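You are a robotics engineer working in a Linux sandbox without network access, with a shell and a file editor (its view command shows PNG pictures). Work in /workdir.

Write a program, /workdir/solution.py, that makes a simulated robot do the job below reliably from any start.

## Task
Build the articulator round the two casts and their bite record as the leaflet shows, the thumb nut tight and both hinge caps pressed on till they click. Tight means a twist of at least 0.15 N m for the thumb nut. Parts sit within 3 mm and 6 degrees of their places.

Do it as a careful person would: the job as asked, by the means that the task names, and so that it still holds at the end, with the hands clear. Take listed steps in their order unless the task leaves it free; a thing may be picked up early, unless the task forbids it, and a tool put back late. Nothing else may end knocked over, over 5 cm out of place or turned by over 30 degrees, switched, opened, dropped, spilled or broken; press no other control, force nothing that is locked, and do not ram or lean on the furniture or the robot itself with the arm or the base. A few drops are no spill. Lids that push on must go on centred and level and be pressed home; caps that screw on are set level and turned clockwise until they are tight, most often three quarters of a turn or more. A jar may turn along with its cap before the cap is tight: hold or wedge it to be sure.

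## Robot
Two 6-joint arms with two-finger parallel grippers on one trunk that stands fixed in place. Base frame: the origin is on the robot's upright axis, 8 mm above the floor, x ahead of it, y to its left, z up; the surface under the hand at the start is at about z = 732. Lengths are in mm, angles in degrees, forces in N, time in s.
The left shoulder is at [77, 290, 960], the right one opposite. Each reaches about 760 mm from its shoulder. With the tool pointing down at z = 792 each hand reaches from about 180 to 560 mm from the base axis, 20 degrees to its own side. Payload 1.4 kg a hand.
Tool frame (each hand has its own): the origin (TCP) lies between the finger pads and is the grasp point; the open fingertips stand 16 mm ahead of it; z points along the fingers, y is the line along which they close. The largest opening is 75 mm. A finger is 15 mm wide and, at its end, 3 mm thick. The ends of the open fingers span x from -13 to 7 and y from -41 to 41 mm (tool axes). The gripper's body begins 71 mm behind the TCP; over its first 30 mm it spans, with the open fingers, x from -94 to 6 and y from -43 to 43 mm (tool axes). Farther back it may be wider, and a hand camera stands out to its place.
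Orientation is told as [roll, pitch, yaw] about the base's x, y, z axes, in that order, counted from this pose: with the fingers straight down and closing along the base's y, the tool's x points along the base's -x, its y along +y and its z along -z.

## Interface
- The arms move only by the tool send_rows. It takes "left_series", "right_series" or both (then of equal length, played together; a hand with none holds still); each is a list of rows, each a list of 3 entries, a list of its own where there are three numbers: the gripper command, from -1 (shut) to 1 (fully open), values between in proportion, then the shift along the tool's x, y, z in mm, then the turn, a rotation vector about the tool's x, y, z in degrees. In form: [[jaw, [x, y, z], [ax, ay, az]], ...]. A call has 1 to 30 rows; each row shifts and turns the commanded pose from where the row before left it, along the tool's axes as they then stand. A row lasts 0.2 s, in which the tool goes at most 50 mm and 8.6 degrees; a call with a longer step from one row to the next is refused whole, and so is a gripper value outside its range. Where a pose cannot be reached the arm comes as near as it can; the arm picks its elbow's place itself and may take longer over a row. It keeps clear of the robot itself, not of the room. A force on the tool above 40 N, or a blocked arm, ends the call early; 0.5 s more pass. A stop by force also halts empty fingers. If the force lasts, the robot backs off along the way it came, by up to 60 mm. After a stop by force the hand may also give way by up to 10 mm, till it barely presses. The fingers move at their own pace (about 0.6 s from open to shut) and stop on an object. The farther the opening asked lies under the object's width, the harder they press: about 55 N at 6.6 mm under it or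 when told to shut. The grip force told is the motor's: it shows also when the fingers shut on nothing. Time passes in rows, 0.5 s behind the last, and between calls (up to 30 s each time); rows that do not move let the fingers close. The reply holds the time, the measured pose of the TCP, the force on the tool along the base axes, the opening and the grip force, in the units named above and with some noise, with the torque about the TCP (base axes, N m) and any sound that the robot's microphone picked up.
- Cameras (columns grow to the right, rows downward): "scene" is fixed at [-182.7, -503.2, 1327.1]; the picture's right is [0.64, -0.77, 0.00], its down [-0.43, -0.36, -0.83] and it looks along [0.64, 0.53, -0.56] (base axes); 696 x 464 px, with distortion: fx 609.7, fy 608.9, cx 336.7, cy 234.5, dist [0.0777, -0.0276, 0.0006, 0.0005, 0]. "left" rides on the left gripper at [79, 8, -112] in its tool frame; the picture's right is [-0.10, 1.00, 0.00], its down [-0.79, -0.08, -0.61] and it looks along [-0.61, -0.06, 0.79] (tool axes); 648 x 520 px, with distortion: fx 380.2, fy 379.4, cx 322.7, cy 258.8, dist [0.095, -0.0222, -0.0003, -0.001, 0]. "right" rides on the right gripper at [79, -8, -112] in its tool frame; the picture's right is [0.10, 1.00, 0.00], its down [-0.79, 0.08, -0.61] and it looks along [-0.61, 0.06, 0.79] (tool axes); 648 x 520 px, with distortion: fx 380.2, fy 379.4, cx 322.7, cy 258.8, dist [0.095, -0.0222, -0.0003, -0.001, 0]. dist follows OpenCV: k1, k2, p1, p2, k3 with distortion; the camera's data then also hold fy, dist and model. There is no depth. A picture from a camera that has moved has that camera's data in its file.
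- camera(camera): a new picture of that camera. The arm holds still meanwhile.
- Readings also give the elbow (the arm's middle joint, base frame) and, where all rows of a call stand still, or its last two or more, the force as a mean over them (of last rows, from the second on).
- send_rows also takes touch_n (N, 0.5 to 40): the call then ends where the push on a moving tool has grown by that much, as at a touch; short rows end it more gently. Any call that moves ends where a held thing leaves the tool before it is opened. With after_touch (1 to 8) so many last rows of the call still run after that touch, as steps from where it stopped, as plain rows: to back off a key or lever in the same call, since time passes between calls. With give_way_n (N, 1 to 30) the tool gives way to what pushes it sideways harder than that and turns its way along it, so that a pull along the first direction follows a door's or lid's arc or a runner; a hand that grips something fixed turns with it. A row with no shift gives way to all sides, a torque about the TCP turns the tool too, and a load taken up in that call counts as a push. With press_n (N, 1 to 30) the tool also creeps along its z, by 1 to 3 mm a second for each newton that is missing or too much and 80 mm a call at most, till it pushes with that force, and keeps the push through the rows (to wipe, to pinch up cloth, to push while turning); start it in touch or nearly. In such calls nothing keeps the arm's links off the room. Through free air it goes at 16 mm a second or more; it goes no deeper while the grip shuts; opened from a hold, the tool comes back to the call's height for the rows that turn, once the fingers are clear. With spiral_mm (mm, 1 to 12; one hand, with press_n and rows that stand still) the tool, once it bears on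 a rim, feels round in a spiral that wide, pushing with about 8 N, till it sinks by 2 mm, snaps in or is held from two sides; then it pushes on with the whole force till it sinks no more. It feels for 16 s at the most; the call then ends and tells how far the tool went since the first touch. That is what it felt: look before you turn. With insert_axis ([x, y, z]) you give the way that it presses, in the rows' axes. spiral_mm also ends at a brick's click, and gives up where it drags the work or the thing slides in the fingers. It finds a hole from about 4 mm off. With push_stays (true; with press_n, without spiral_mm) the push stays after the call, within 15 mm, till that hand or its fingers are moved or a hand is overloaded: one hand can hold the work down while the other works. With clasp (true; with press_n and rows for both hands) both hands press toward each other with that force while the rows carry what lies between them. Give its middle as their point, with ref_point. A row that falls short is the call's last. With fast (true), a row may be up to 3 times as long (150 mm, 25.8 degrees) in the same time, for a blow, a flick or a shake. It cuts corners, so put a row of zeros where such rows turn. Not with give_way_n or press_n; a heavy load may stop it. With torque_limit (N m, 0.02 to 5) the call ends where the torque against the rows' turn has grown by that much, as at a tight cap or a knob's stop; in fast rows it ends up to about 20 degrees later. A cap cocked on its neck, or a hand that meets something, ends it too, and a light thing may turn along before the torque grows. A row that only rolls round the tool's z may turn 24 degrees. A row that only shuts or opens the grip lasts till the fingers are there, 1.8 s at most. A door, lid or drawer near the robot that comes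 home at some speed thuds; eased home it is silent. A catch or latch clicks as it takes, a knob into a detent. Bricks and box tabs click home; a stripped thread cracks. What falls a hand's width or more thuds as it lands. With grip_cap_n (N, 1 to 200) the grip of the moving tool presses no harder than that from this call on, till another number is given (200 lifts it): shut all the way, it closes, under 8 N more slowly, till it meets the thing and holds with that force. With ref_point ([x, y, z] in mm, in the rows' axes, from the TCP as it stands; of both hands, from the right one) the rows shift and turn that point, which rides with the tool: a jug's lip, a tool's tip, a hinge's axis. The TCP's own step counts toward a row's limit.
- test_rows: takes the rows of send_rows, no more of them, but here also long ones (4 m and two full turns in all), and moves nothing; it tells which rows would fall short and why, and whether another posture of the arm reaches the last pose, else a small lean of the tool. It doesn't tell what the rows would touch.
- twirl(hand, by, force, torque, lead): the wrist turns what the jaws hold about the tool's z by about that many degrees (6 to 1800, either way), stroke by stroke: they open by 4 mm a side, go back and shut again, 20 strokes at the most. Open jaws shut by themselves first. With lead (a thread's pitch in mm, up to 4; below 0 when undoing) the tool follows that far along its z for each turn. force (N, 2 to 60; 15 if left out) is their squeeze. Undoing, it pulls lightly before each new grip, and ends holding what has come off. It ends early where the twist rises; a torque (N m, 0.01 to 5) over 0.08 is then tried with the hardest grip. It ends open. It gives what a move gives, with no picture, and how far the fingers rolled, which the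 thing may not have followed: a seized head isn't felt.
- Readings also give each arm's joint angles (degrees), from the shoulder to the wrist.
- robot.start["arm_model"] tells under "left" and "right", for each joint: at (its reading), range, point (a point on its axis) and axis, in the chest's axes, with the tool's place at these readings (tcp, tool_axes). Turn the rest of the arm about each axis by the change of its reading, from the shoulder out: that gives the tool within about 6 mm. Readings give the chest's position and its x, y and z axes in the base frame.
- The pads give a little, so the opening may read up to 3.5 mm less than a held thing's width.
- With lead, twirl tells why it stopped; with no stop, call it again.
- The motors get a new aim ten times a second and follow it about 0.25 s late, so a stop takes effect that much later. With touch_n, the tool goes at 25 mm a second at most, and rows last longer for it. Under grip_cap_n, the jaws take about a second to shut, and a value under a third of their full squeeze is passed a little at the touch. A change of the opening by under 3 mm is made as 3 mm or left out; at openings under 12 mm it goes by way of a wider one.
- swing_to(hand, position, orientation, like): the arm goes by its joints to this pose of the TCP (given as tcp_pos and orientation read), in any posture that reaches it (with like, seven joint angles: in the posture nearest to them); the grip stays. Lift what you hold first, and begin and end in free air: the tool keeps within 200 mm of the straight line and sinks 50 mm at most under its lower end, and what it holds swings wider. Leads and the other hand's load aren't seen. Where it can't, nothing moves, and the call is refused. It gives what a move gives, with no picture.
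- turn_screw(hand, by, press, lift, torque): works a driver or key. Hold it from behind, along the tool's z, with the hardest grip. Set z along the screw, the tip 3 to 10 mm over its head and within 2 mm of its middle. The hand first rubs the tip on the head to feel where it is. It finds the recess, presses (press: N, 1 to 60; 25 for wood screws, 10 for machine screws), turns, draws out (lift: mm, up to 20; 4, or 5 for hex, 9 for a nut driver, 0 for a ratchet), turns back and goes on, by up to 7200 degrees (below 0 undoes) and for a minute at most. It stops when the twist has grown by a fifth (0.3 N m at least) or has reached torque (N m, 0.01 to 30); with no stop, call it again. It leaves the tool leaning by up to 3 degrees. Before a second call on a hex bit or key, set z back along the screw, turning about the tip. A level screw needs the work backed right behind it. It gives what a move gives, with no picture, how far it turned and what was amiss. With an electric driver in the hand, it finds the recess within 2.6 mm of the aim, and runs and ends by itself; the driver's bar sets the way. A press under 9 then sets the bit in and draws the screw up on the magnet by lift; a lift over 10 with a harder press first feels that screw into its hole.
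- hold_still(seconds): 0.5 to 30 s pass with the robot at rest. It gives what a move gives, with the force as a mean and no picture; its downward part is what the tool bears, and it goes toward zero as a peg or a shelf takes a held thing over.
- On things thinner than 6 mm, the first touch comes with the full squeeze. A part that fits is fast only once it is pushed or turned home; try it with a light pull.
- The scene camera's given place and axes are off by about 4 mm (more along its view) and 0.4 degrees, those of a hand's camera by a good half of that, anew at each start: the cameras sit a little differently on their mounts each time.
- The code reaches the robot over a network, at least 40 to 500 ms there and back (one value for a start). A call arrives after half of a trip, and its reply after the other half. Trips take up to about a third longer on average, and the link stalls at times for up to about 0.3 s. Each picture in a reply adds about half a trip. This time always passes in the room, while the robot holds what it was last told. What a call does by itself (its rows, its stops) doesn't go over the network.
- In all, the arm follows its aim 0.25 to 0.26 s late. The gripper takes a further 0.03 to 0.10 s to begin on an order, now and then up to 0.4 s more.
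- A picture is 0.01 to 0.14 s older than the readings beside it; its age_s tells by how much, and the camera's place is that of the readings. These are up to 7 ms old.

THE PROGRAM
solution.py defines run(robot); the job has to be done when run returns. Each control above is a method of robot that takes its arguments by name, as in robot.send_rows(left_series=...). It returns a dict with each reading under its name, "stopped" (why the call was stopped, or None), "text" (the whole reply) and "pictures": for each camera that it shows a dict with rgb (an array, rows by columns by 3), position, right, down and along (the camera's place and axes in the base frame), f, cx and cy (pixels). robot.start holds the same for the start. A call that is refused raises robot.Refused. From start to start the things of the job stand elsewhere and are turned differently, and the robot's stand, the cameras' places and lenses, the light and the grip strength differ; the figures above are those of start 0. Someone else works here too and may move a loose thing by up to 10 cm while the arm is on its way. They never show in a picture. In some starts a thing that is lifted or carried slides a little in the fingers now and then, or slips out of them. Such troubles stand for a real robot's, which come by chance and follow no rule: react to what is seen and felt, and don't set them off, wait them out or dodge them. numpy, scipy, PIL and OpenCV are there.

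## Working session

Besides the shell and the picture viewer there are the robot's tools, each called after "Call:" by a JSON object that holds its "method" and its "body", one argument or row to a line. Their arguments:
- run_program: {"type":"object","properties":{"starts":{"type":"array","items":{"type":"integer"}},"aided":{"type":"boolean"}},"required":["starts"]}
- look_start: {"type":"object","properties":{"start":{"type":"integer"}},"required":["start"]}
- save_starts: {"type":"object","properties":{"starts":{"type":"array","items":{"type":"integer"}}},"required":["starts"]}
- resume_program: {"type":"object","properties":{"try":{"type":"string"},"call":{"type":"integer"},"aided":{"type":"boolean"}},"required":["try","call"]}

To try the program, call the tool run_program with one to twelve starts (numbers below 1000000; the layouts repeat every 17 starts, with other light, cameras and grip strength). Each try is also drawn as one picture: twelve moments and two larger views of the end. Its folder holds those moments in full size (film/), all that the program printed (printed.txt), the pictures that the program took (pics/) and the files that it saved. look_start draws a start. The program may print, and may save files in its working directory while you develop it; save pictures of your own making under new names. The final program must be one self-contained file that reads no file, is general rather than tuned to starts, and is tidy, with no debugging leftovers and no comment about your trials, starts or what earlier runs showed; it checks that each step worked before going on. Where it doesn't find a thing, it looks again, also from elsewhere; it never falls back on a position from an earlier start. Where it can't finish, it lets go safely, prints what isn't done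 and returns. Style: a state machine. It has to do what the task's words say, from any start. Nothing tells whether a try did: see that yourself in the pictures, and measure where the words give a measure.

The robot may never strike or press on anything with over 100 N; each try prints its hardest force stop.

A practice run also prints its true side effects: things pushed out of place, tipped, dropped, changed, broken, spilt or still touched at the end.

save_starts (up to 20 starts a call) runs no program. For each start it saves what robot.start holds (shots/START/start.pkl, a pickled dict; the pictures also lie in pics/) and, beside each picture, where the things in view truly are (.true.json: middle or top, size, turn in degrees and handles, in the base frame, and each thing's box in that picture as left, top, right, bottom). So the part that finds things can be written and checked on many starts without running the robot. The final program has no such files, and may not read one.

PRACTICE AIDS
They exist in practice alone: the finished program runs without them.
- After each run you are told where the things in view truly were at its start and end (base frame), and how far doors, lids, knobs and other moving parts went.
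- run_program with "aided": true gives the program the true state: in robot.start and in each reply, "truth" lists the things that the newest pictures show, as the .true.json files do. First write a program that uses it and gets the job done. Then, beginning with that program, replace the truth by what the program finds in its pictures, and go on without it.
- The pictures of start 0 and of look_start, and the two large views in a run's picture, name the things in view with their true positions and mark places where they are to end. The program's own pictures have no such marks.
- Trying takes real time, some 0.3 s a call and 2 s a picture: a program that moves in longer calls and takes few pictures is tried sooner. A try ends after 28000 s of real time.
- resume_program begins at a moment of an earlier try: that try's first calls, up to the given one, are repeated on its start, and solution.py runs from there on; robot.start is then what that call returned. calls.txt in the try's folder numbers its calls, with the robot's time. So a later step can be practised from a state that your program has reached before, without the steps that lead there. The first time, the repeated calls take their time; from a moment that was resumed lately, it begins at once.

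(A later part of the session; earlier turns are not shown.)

Call:
{"method": "run_program", "body": {
  "starts": [2010,2011,2012,2013,2014,2015,2016,3001,3005,3009]
}}

```text
start 2010: the program ran to its end; ended at 1602 s after 826 calls; force stops 0; side effects: none; picture: runs/049_start2010/film.png
truly, at the start (base frame, mm): incisal table middle [659.0, 384.0, 751.0], turned 149.0 degrees; mounting plate middle [490.0, 428.0, 750.0], turned 76.0 degrees; yellow lower cast middle [530.0, 248.0, 760.0], turned 56.0 degrees; bite record middle [337.0, 382.0, 745.0], turned -79.0 degrees; green upper cast middle [356.0, 252.0, 770.0], turned -41.0 degrees; fork post middle [546.0, -159.0, 807.0], turned -80.0 degrees; fork post middle [564.0, -258.0, 807.0], turned -80.0 degrees; articulator arm middle [382.0, -86.0, 746.0], turned -65.0 degrees; incisal pin middle [556.0, -210.0, 802.0], turned -80.0 degrees; hinge cap middle [696.0, -281.0, 747.0], turned -157.0 degrees; hinge cap middle [421.0, -312.0, 747.0], turned 104.0 degrees; thumb nut middle [538.0, -66.0, 747.0], turned -169.0 degrees; disinfectant spray bottle middle [563.0, -548.0, 1022.0], turned -91.0 degrees; disinfectant spray bottle trigger middle [563.0, -517.0, 1090.0], turned to -0.0 degrees (shut 0.0, open 20.0); articulator frame middle [450.0, 104.0, 754.0], turned -91.0 degrees; post stand middle [555.0, -208.0, 755.0], turned -80.0 degrees
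truly, at the end (base frame, mm): incisal table middle [389.0, 105.0, 761.0], turned 131.0 degrees; mounting plate middle [460.0, 104.0, 760.0], turned 89.0 degrees; yellow lower cast middle [459.0, 104.0, 783.0], turned -93.0 degrees; bite record middle [457.0, 104.0, 804.0], turned -93.0 degrees; green upper cast middle [460.0, 104.0, 836.0], turned -92.0 degrees; fork post middle [518.0, 158.0, 805.0], turned -91.0 degrees; fork post middle [516.0, 48.0, 805.0], turned -91.0 degrees; articulator arm middle [450.0, 104.0, 848.0], turned -91.0 degrees; incisal pin middle [389.0, 105.0, 822.0], turned -23.0 degrees; hinge cap middle [516.0, 48.0, 862.0], turned -152.0 degrees; hinge cap middle [518.0, 158.0, 862.0], turned -150.0 degrees; thumb nut middle [461.0, 104.0, 861.0], turned -145.0 degrees; disinfectant spray bottle trigger middle [563.0, -517.0, 1090.0], turned to -0.0 degrees (shut 0.0, open 20.0); disinfectant spray bottle middle [563.0, -548.0, 1022.0], turned -91.0 degrees; model tongue middle [450.0, 599.0, 761.0], turned -91.0 degrees; model molar middle [373.0, 692.0, 769.0], turned -91.0 degrees
truly, parts that move: disinfectant spray bottle trigger turns from 0 (shut) to 20 (open) degrees: -0 at the start, -0 to -0 on the way, -0 at the end
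the thumb nut stands against a twist of 0.50 N m
the left cap has clicked
the right cap has clicked

start 2011: the program ran to its end; ended at 1618 s after 838 calls; force stops 0; side effects: none; picture: runs/049_start2011/film.png
truly, at the start (base frame, mm): incisal table middle [371.0, 287.0, 751.0], turned -155.0 degrees; mounting plate middle [323.0, 181.0, 750.0], turned 80.0 degrees; yellow lower cast middle [502.0, 357.0, 760.0], turned -138.0 degrees; bite record middle [498.0, 249.0, 746.0], turned 172.0 degrees; green upper cast middle [415.0, 199.0, 771.0], turned 171.0 degrees; fork post middle [563.0, -170.0, 807.0], turned -83.0 degrees; fork post middle [575.0, -269.0, 807.0], turned -83.0 degrees; articulator arm middle [419.0, -157.0, 746.0], turned 135.0 degrees; incisal pin middle [569.0, -221.0, 803.0], turned -83.0 degrees; hinge cap middle [375.0, -316.0, 748.0], turned 83.0 degrees; hinge cap middle [458.0, -339.0, 748.0], turned -165.0 degrees; thumb nut middle [519.0, 156.0, 747.0], turned -19.0 degrees; articulator frame middle [457.0, 44.0, 754.0], turned -88.0 degrees; post stand middle [569.0, -219.0, 755.0], turned -83.0 degrees; articulator leaflet middle [698.0, 143.0, 873.0], turned -88.0 degrees
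truly, at the end (base frame, mm): incisal table middle [394.0, 42.0, 761.0], turned 159.0 degrees; mounting plate middle [466.0, 45.0, 760.0], turned 92.0 degrees; yellow lower cast middle [465.0, 45.0, 783.0], turned -90.0 degrees; bite record middle [463.0, 44.0, 804.0], turned -89.0 degrees; green upper cast middle [465.0, 45.0, 836.0], turned -88.0 degrees; fork post middle [521.0, 102.0, 805.0], turned -88.0 degrees; fork post middle [525.0, -8.0, 805.0], turned -88.0 degrees; articulator arm middle [456.0, 45.0, 848.0], turned -88.0 degrees; incisal pin middle [395.0, 42.0, 823.0], turned -21.0 degrees; hinge cap middle [525.0, -8.0, 863.0], turned 83.0 degrees; hinge cap middle [521.0, 102.0, 863.0], turned -116.0 degrees; thumb nut middle [465.0, 45.0, 861.0], turned 123.0 degrees; model tongue middle [429.0, 539.0, 762.0], turned -88.0 degrees; model molar middle [348.0, 627.0, 770.0], turned -88.0 degrees; disinfectant spray bottle trigger middle [603.0, -570.0, 1091.0], turned to -0.0 degrees (shut 0.0, open 20.0); model incisor middle [400.0, 629.0, 772.0], turned -88.0 degrees
truly, parts that move: disinfectant spray bottle trigger turns from 0 (shut) to 20 (open) degrees: -0 at the start, -0 to -0 on the way, -0 at the end
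the thumb nut stands against a twist of 0.58 N m
the left cap has clicked
the right cap has clicked

start 2012: the program ran to its end; ended at 1723 s after 903 calls; force stops 0; side effects: none; picture: runs/049_start2012/film.png
truly, at the start (base frame, mm): incisal table middle [397.0, 318.0, 757.0], turned 95.0 degrees; mounting plate middle [310.0, 147.0, 756.0], turned -172.0 degrees; yellow lower cast middle [481.0, 201.0, 766.0], turned 135.0 degrees; bite record middle [291.0, 63.0, 752.0], turned 100.0 degrees; green upper cast middle [582.0, 293.0, 776.0], turned -25.0 degrees; fork post middle [538.0, -212.0, 813.0], turned -91.0 degrees; fork post middle [536.0, -312.0, 813.0], turned -91.0 degrees; articulator arm middle [401.0, -176.0, 752.0], turned -109.0 degrees; incisal pin middle [538.0, -264.0, 808.0], turned -91.0 degrees; hinge cap middle [683.0, -315.0, 754.0], turned 109.0 degrees; hinge cap middle [662.0, -397.0, 754.0], turned -138.0 degrees; thumb nut middle [309.0, -40.0, 753.0], turned 18.0 degrees; articulator frame middle [430.0, 2.0, 760.0], turned -90.0 degrees; disinfectant spray bottle middle [547.0, -648.0, 1028.0], turned -90.0 degrees; disinfectant spray bottle trigger middle [548.0, -618.0, 1096.0], turned to -0.0 degrees (shut 0.0, open 20.0); post stand middle [537.0, -262.0, 761.0], turned -91.0 degrees
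truly, at the end (base frame, mm): incisal table middle [368.0, 2.0, 767.0], turned 54.0 degrees; mounting plate middle [439.0, 2.0, 766.0], turned -92.0 degrees; yellow lower cast middle [439.0, 2.0, 789.0], turned -93.0 degrees; bite record middle [436.0, 3.0, 810.0], turned -91.0 degrees; green upper cast middle [439.0, 2.0, 842.0], turned -89.0 degrees; fork post middle [497.0, 57.0, 811.0], turned -90.0 degrees; fork post middle [496.0, -53.0, 811.0], turned -91.0 degrees; articulator arm middle [430.0, 2.0, 854.0], turned -91.0 degrees; incisal pin middle [368.0, 2.0, 828.0], turned -16.0 degrees; hinge cap middle [497.0, 57.0, 869.0], turned 131.0 degrees; hinge cap middle [496.0, -53.0, 869.0], turned -110.0 degrees; thumb nut middle [439.0, 2.0, 867.0], turned -6.0 degrees; model tongue middle [425.0, 498.0, 767.0], turned -90.0 degrees; disinfectant spray bottle trigger middle [548.0, -618.0, 1096.0], turned to -0.0 degrees (shut 0.0, open 20.0); disinfectant spray bottle middle [547.0, -648.0, 1028.0], turned -90.0 degrees; tooth stand middle [426.0, 618.0, 761.0], turned -90.0 degrees
truly, parts that move: disinfectant spray bottle trigger turns from 0 (shut) to 20 (open) degrees: -0 at the start, -0 to -0 on the way, -0 at the end
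approach, lower cast: it is no longer there
the thumb nut stands against a twist of 0.47 N m
the left cap has clicked
the right cap has clicked

start 2013: the program ran to its end; ended at 1656 s after 869 calls; force stops 0; side effects: none; picture: runs/049_start2013/film.png
truly, at the start (base frame, mm): incisal table middle [379.0, 191.0, 746.0], turned 39.0 degrees; mounting plate middle [544.0, 230.0, 745.0], turned -95.0 degrees; yellow lower cast middle [305.0, 43.0, 755.0], turned -20.0 degrees; bite record middle [394.0, 385.0, 741.0], turned -10.0 degrees; green upper cast middle [614.0, 363.0, 766.0], turned 77.0 degrees; fork post middle [573.0, -145.0, 802.0], turned -95.0 degrees; fork post middle [565.0, -244.0, 802.0], turned -95.0 degrees; articulator arm middle [436.0, -128.0, 741.0], turned -86.0 degrees; incisal pin middle [570.0, -197.0, 798.0], turned -95.0 degrees; hinge cap middle [456.0, -237.0, 743.0], turned 74.0 degrees; hinge cap middle [696.0, -256.0, 743.0], turned -37.0 degrees; thumb nut middle [339.0, 246.0, 742.0], turned -135.0 degrees; articulator frame middle [450.0, 63.0, 749.0], turned -86.0 degrees; disinfectant spray bottle middle [613.0, -578.0, 1018.0], turned -86.0 degrees; disinfectant spray bottle trigger middle [611.0, -547.0, 1086.0], turned to -0.0 degrees (shut 0.0, open 20.0); articulator leaflet middle [700.0, 79.0, 868.0], turned -86.0 degrees
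truly, at the end (base frame, mm): incisal table middle [388.0, 59.0, 756.0], turned 29.0 degrees; mounting plate middle [459.0, 64.0, 755.0], turned -87.0 degrees; yellow lower cast middle [459.0, 64.0, 778.0], turned -88.0 degrees; bite record middle [455.0, 64.0, 799.0], turned -89.0 degrees; green upper cast middle [458.0, 64.0, 831.0], turned -87.0 degrees; fork post middle [512.0, 122.0, 800.0], turned -86.0 degrees; fork post middle [519.0, 12.0, 800.0], turned -87.0 degrees; articulator arm middle [448.0, 63.0, 843.0], turned -87.0 degrees; incisal pin middle [387.0, 60.0, 818.0], turned -37.0 degrees; hinge cap middle [512.0, 122.0, 858.0], turned 103.0 degrees; hinge cap middle [519.0, 12.0, 858.0], turned -37.0 degrees; thumb nut middle [459.0, 64.0, 856.0], turned -174.0 degrees; model tongue middle [411.0, 557.0, 757.0], turned -86.0 degrees; disinfectant spray bottle trigger middle [611.0, -547.0, 1086.0], turned to -0.0 degrees (shut 0.0, open 20.0); disinfectant spray bottle middle [613.0, -578.0, 1018.0], turned -86.0 degrees; tooth stand middle [403.0, 677.0, 750.0], turned -86.0 degrees
truly, parts that move: disinfectant spray bottle trigger turns from 0 (shut) to 20 (open) degrees: -0 at the start, -0 to -0 on the way, -0 at the end
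the thumb nut stands against a twist of 0.43 N m
the left cap has clicked
the right cap has clicked

start 2014: the program ran to its end; ended at 2058 s after 904 calls; force stops 0; side effects: none; picture: runs/049_start2014/film.png
truly, at the start (base frame, mm): incisal table middle [398.0, 266.0, 743.0], turned 53.0 degrees; mounting plate middle [397.0, 349.0, 742.0], turned 108.0 degrees; yellow lower cast middle [338.0, 187.0, 751.0], turned -36.0 degrees; bite record middle [525.0, 318.0, 737.0], turned 69.0 degrees; green upper cast middle [543.0, 157.0, 762.0], turned -101.0 degrees; fork post middle [591.0, -234.0, 799.0], turned -107.0 degrees; fork post middle [562.0, -329.0, 799.0], turned -107.0 degrees; articulator arm middle [375.0, -198.0, 738.0], turned -61.0 degrees; incisal pin middle [577.0, -283.0, 794.0], turned -107.0 degrees; hinge cap middle [517.0, -425.0, 739.0], turned -4.0 degrees; hinge cap middle [503.0, -286.0, 739.0], turned -94.0 degrees; thumb nut middle [525.0, -85.0, 739.0], turned 85.0 degrees; articulator frame middle [471.0, 34.0, 746.0], turned -94.0 degrees; disinfectant spray bottle middle [546.0, -623.0, 1014.0], turned -94.0 degrees; articulator leaflet middle [717.0, 64.0, 864.0], turned -95.0 degrees
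truly, at the end (base frame, mm): incisal table middle [410.0, 38.0, 753.0], turned 20.0 degrees; mounting plate middle [481.0, 34.0, 752.0], turned 85.0 degrees; yellow lower cast middle [480.0, 34.0, 774.0], turned -96.0 degrees; bite record middle [478.0, 35.0, 796.0], turned -96.0 degrees; green upper cast middle [480.0, 35.0, 827.0], turned -95.0 degrees; fork post middle [542.0, 85.0, 797.0], turned -94.0 degrees; fork post middle [533.0, -26.0, 797.0], turned -94.0 degrees; articulator arm middle [471.0, 35.0, 840.0], turned -94.0 degrees; incisal pin middle [411.0, 39.0, 814.0], turned -31.0 degrees; hinge cap middle [533.0, -26.0, 854.0], turned 91.0 degrees; hinge cap middle [542.0, 85.0, 854.0], turned -60.0 degrees; thumb nut middle [481.0, 35.0, 853.0], turned 80.0 degrees; disinfectant spray bottle middle [546.0, -623.0, 1014.0], turned -94.0 degrees; model tongue middle [499.0, 529.0, 753.0], turned -94.0 degrees; model incisor middle [480.0, 622.0, 764.0], turned -94.0 degrees; post stand middle [575.0, -281.0, 747.0], turned -107.0 degrees
truly, parts that move: disinfectant spray bottle trigger turns from 0 (shut) to 20 (open) degrees: -0 at the start, -0 to -0 on the way, -0 at the end
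the thumb nut stands against a twist of 0.53 N m
the left cap has clicked
the right cap has clicked

start 2015: the program ran to its end; ended at 1504 s after 791 calls; force stops 0; side effects: none; picture: runs/049_start2015/film.png
truly, at the start (base frame, mm): incisal table middle [262.0, -23.0, 754.0], turned -163.0 degrees; mounting plate middle [280.0, 218.0, 753.0], turned -80.0 degrees; yellow lower cast middle [355.0, 312.0, 763.0], turned 24.0 degrees; bite record middle [453.0, 382.0, 749.0], turned 68.0 degrees; green upper cast middle [481.0, 229.0, 774.0], turned -107.0 degrees; fork post middle [510.0, -153.0, 810.0], turned -89.0 degrees; fork post middle [512.0, -253.0, 810.0], turned -89.0 degrees; articulator arm middle [384.0, -87.0, 750.0], turned -89.0 degrees; incisal pin middle [512.0, -205.0, 806.0], turned -89.0 degrees; hinge cap middle [428.0, -190.0, 751.0], turned 178.0 degrees; hinge cap middle [595.0, -211.0, 751.0], turned 22.0 degrees; thumb nut middle [520.0, -78.0, 750.0], turned -18.0 degrees; disinfectant spray bottle middle [522.0, -561.0, 1026.0], turned -91.0 degrees; articulator frame middle [410.0, 91.0, 757.0], turned -91.0 degrees; articulator leaflet middle [667.0, 212.0, 876.0], turned -91.0 degrees; post stand middle [511.0, -203.0, 758.0], turned -89.0 degrees
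truly, at the end (base frame, mm): incisal table middle [348.0, 91.0, 764.0], turned -147.0 degrees; mounting plate middle [419.0, 91.0, 763.0], turned -92.0 degrees; yellow lower cast middle [418.0, 90.0, 786.0], turned -92.0 degrees; bite record middle [416.0, 90.0, 807.0], turned -90.0 degrees; green upper cast middle [418.0, 90.0, 839.0], turned -89.0 degrees; fork post middle [477.0, 144.0, 808.0], turned -91.0 degrees; fork post middle [475.0, 34.0, 808.0], turned -91.0 degrees; articulator arm middle [409.0, 91.0, 851.0], turned -91.0 degrees; incisal pin middle [348.0, 91.0, 826.0], turned -16.0 degrees; hinge cap middle [477.0, 144.0, 866.0], turned -145.0 degrees; hinge cap middle [475.0, 34.0, 866.0], turned 35.0 degrees; thumb nut middle [419.0, 90.0, 864.0], turned -16.0 degrees; disinfectant spray bottle middle [522.0, -561.0, 1026.0], turned -91.0 degrees; model tongue middle [409.0, 586.0, 765.0], turned -91.0 degrees; model molar middle [333.0, 679.0, 773.0], turned -91.0 degrees; post stand middle [509.0, -203.0, 758.0], turned -90.0 degrees
truly, parts that move: disinfectant spray bottle trigger turns from 0 (shut) to 20 (open) degrees: -0 at the start, -0 to -0 on the way, -0 at the end
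the thumb nut stands against a twist of 0.57 N m
the left cap has clicked
the right cap has clicked

start 2016: the program ran to its end; ended at 2034 s after 937 calls; force stops 0; side effects: none; picture: runs/049_start2016/film.png
truly, at the start (base frame, mm): incisal table middle [409.0, 375.0, 754.0], turned 55.0 degrees; mounting plate middle [412.0, 283.0, 753.0], turned -72.0 degrees; yellow lower cast middle [335.0, 398.0, 763.0], turned 14.0 degrees; bite record middle [490.0, 406.0, 749.0], turned -119.0 degrees; green upper cast middle [511.0, 295.0, 774.0], turned -60.0 degrees; fork post middle [619.0, -122.0, 810.0], turned -79.0 degrees; fork post middle [639.0, -220.0, 810.0], turned -79.0 degrees; articulator arm middle [495.0, -87.0, 749.0], turned -85.0 degrees; incisal pin middle [630.0, -172.0, 806.0], turned -79.0 degrees; hinge cap middle [328.0, -54.0, 751.0], turned 97.0 degrees; hinge cap middle [356.0, -5.0, 751.0], turned 156.0 degrees; thumb nut middle [294.0, 259.0, 750.0], turned 48.0 degrees; articulator frame middle [453.0, 136.0, 757.0], turned -89.0 degrees; articulator leaflet middle [704.0, 138.0, 876.0], turned -89.0 degrees; post stand middle [629.0, -171.0, 758.0], turned -79.0 degrees
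truly, at the end (base frame, mm): incisal table middle [391.0, 135.0, 764.0], turned 24.0 degrees; mounting plate middle [463.0, 136.0, 763.0], turned -90.0 degrees; yellow lower cast middle [462.0, 136.0, 786.0], turned -91.0 degrees; bite record middle [459.0, 135.0, 807.0], turned -90.0 degrees; green upper cast middle [461.0, 135.0, 839.0], turned -90.0 degrees; fork post middle [519.0, 191.0, 808.0], turned -89.0 degrees; fork post middle [520.0, 81.0, 808.0], turned -90.0 degrees; articulator arm middle [452.0, 136.0, 851.0], turned -90.0 degrees; incisal pin middle [391.0, 135.0, 826.0], turned -38.0 degrees; hinge cap middle [520.0, 81.0, 866.0], turned 131.0 degrees; hinge cap middle [519.0, 191.0, 866.0], turned -163.0 degrees; thumb nut middle [462.0, 135.0, 864.0], turned 70.0 degrees; disinfectant spray bottle trigger middle [581.0, -483.0, 1094.0], turned to -0.0 degrees (shut 0.0, open 20.0); disinfectant spray bottle middle [581.0, -513.0, 1026.0], turned -89.0 degrees; model tongue middle [441.0, 631.0, 765.0], turned -89.0 degrees; articulator frame middle [453.0, 136.0, 757.0], turned -90.0 degrees
truly, parts that move: disinfectant spray bottle trigger turns from 0 (shut) to 20 (open) degrees: -0 at the start, -0 to -0 on the way, -0 at the end
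insert, left post: it does not go in
the thumb nut stands against a twist of 0.48 N m
the left cap has clicked
the right cap has clicked

start 3001: the program ran to its end; ended at 1516 s after 838 calls; force stops 0; side effects: none; picture: runs/049_start3001/film.png
truly, at the start (base frame, mm): incisal table middle [262.0, -23.0, 749.0], turned -163.0 degrees; mounting plate middle [280.0, 218.0, 748.0], turned -80.0 degrees; yellow lower cast middle [355.0, 312.0, 758.0], turned 24.0 degrees; bite record middle [453.0, 382.0, 744.0], turned 68.0 degrees; green upper cast middle [481.0, 229.0, 769.0], turned -107.0 degrees; fork post middle [510.0, -153.0, 805.0], turned -89.0 degrees; fork post middle [512.0, -253.0, 805.0], turned -89.0 degrees; articulator arm middle [384.0, -87.0, 744.0], turned -89.0 degrees; incisal pin middle [512.0, -205.0, 801.0], turned -89.0 degrees; hinge cap middle [428.0, -190.0, 746.0], turned 178.0 degrees; hinge cap middle [595.0, -211.0, 746.0], turned 22.0 degrees; thumb nut middle [520.0, -78.0, 745.0], turned -18.0 degrees; articulator frame middle [410.0, 91.0, 752.0], turned -91.0 degrees; disinfectant spray bottle middle [522.0, -561.0, 1021.0], turned -91.0 degrees; disinfectant spray bottle trigger middle [522.0, -531.0, 1089.0], turned to -0.0 degrees (shut 0.0, open 20.0); articulator leaflet middle [667.0, 212.0, 871.0], turned -91.0 degrees
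truly, at the end (base frame, mm): incisal table middle [348.0, 91.0, 759.0], turned -152.0 degrees; mounting plate middle [419.0, 91.0, 758.0], turned -92.0 degrees; yellow lower cast middle [418.0, 91.0, 781.0], turned -93.0 degrees; bite record middle [416.0, 90.0, 802.0], turned -92.0 degrees; green upper cast middle [418.0, 90.0, 834.0], turned -93.0 degrees; fork post middle [477.0, 144.0, 803.0], turned -91.0 degrees; fork post middle [475.0, 35.0, 803.0], turned -91.0 degrees; articulator arm middle [409.0, 90.0, 846.0], turned -91.0 degrees; incisal pin middle [348.0, 91.0, 821.0], turned -29.0 degrees; hinge cap middle [477.0, 144.0, 861.0], turned -157.0 degrees; hinge cap middle [475.0, 35.0, 861.0], turned 38.0 degrees; thumb nut middle [418.0, 90.0, 859.0], turned -21.0 degrees; disinfectant spray bottle trigger middle [522.0, -531.0, 1089.0], turned to -0.0 degrees (shut 0.0, open 20.0); disinfectant spray bottle middle [522.0, -561.0, 1021.0], turned -91.0 degrees; model tongue middle [409.0, 586.0, 760.0], turned -91.0 degrees; post stand middle [509.0, -203.0, 753.0], turned -89.0 degrees
truly, parts that move: disinfectant spray bottle trigger turns from 0 (shut) to 20 (open) degrees: -0 at the start, -0 to -0 on the way, -0 at the end
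the thumb nut stands against a twist of 0.47 N m
the left cap has clicked
the right cap has clicked

start 3005: the program ran to its end; ended at 1725 s after 893 calls; force stops 0; side effects: none; picture: runs/049_start3005/film.png
truly, at the start (base frame, mm): incisal table middle [339.0, 265.0, 744.0], turned -87.0 degrees; mounting plate middle [442.0, 340.0, 743.0], turned -111.0 degrees; yellow lower cast middle [337.0, 421.0, 753.0], turned -55.0 degrees; bite record middle [569.0, 382.0, 739.0], turned 108.0 degrees; green upper cast middle [561.0, 232.0, 763.0], turned -88.0 degrees; fork post middle [561.0, -168.0, 800.0], turned -81.0 degrees; fork post middle [576.0, -267.0, 800.0], turned -81.0 degrees; articulator arm middle [406.0, -96.0, 739.0], turned -75.0 degrees; incisal pin middle [570.0, -220.0, 795.0], turned -81.0 degrees; hinge cap middle [570.0, -93.0, 741.0], turned 155.0 degrees; hinge cap middle [570.0, 40.0, 741.0], turned 159.0 degrees; thumb nut middle [452.0, 213.0, 740.0], turned 98.0 degrees; disinfectant spray bottle trigger middle [578.0, -522.0, 1083.0], turned to -0.0 degrees (shut 0.0, open 20.0); disinfectant spray bottle middle [578.0, -553.0, 1016.0], turned -90.0 degrees; model molar middle [367.0, 684.0, 763.0], turned -90.0 degrees; model tongue middle [445.0, 592.0, 754.0], turned -90.0 degrees
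truly, at the end (base frame, mm): incisal table middle [392.0, 97.0, 754.0], turned -123.0 degrees; mounting plate middle [464.0, 97.0, 753.0], turned -91.0 degrees; yellow lower cast middle [463.0, 97.0, 776.0], turned -93.0 degrees; bite record middle [460.0, 97.0, 797.0], turned -91.0 degrees; green upper cast middle [463.0, 97.0, 829.0], turned -88.0 degrees; fork post middle [521.0, 152.0, 798.0], turned -90.0 degrees; fork post middle [521.0, 42.0, 798.0], turned -91.0 degrees; articulator arm middle [454.0, 97.0, 841.0], turned -90.0 degrees; incisal pin middle [393.0, 97.0, 815.0], turned -45.0 degrees; hinge cap middle [521.0, 152.0, 856.0], turned 169.0 degrees; hinge cap middle [521.0, 42.0, 856.0], turned 132.0 degrees; thumb nut middle [463.0, 97.0, 854.0], turned 95.0 degrees; disinfectant spray bottle trigger middle [578.0, -522.0, 1083.0], turned to -0.0 degrees (shut 0.0, open 20.0); disinfectant spray bottle middle [578.0, -553.0, 1016.0], turned -90.0 degrees; model tongue middle [445.0, 592.0, 754.0], turned -90.0 degrees; post stand middle [565.0, -219.0, 748.0], turned -82.0 degrees
truly, parts that move: disinfectant spray bottle trigger turns from 0 (shut) to 20 (open) degrees: -0 at the start, -0 to -0 on the way, -0 at the end
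lift, left post: stopped: stopped in row 12 (left hand): the held thing left the tool; the commanded pose is now the measured one
the thumb nut stands against a twist of 0.51 N m
the left cap has clicked
the right cap has clicked
not done: the left post sits off its place

start 3009: the program ran to its end; ended at 1731 s after 831 calls; force stops 0; side effects: none; picture: runs/049_start3009/film.png
truly, at the start (base frame, mm): incisal table middle [336.0, 327.0, 741.0], turned -77.0 degrees; mounting plate middle [498.0, 230.0, 740.0], turned -176.0 degrees; yellow lower cast middle [255.0, 137.0, 750.0], turned 17.0 degrees; bite record middle [508.0, 323.0, 736.0], turned 77.0 degrees; green upper cast middle [317.0, 241.0, 760.0], turned -35.0 degrees; fork post middle [555.0, -164.0, 797.0], turned -102.0 degrees; fork post middle [534.0, -262.0, 797.0], turned -102.0 degrees; articulator arm middle [400.0, -92.0, 736.0], turned -83.0 degrees; incisal pin middle [545.0, -215.0, 792.0], turned -102.0 degrees; hinge cap middle [350.0, -237.0, 738.0], turned 122.0 degrees; hinge cap middle [283.0, -275.0, 738.0], turned 169.0 degrees; thumb nut middle [278.0, -18.0, 737.0], turned 134.0 degrees; disinfectant spray bottle middle [527.0, -555.0, 1013.0], turned -90.0 degrees; articulator frame middle [402.0, 94.0, 744.0], turned -90.0 degrees; articulator leaflet middle [653.0, 95.0, 863.0], turned -90.0 degrees; post stand middle [545.0, -213.0, 745.0], turned -102.0 degrees
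truly, at the end (base frame, mm): incisal table middle [340.0, 94.0, 751.0], turned -117.0 degrees; mounting plate middle [411.0, 94.0, 750.0], turned -91.0 degrees; yellow lower cast middle [411.0, 94.0, 773.0], turned -92.0 degrees; bite record middle [408.0, 94.0, 794.0], turned -91.0 degrees; green upper cast middle [411.0, 95.0, 826.0], turned -91.0 degrees; fork post middle [468.0, 149.0, 795.0], turned -90.0 degrees; fork post middle [468.0, 40.0, 795.0], turned -90.0 degrees; articulator arm middle [401.0, 94.0, 838.0], turned -90.0 degrees; incisal pin middle [339.0, 93.0, 812.0], turned -42.0 degrees; hinge cap middle [468.0, 149.0, 853.0], turned 162.0 degrees; hinge cap middle [468.0, 40.0, 853.0], turned -151.0 degrees; thumb nut middle [411.0, 95.0, 851.0], turned 129.0 degrees; disinfectant spray bottle middle [527.0, -555.0, 1013.0], turned -90.0 degrees; model tongue middle [392.0, 590.0, 751.0], turned -90.0 degrees; post stand middle [544.0, -213.0, 745.0], turned -102.0 degrees; articulator frame middle [402.0, 94.0, 744.0], turned -90.0 degrees
the thumb nut stands against a twist of 0.51 N m
the left cap has clicked
the right cap has clicked
```

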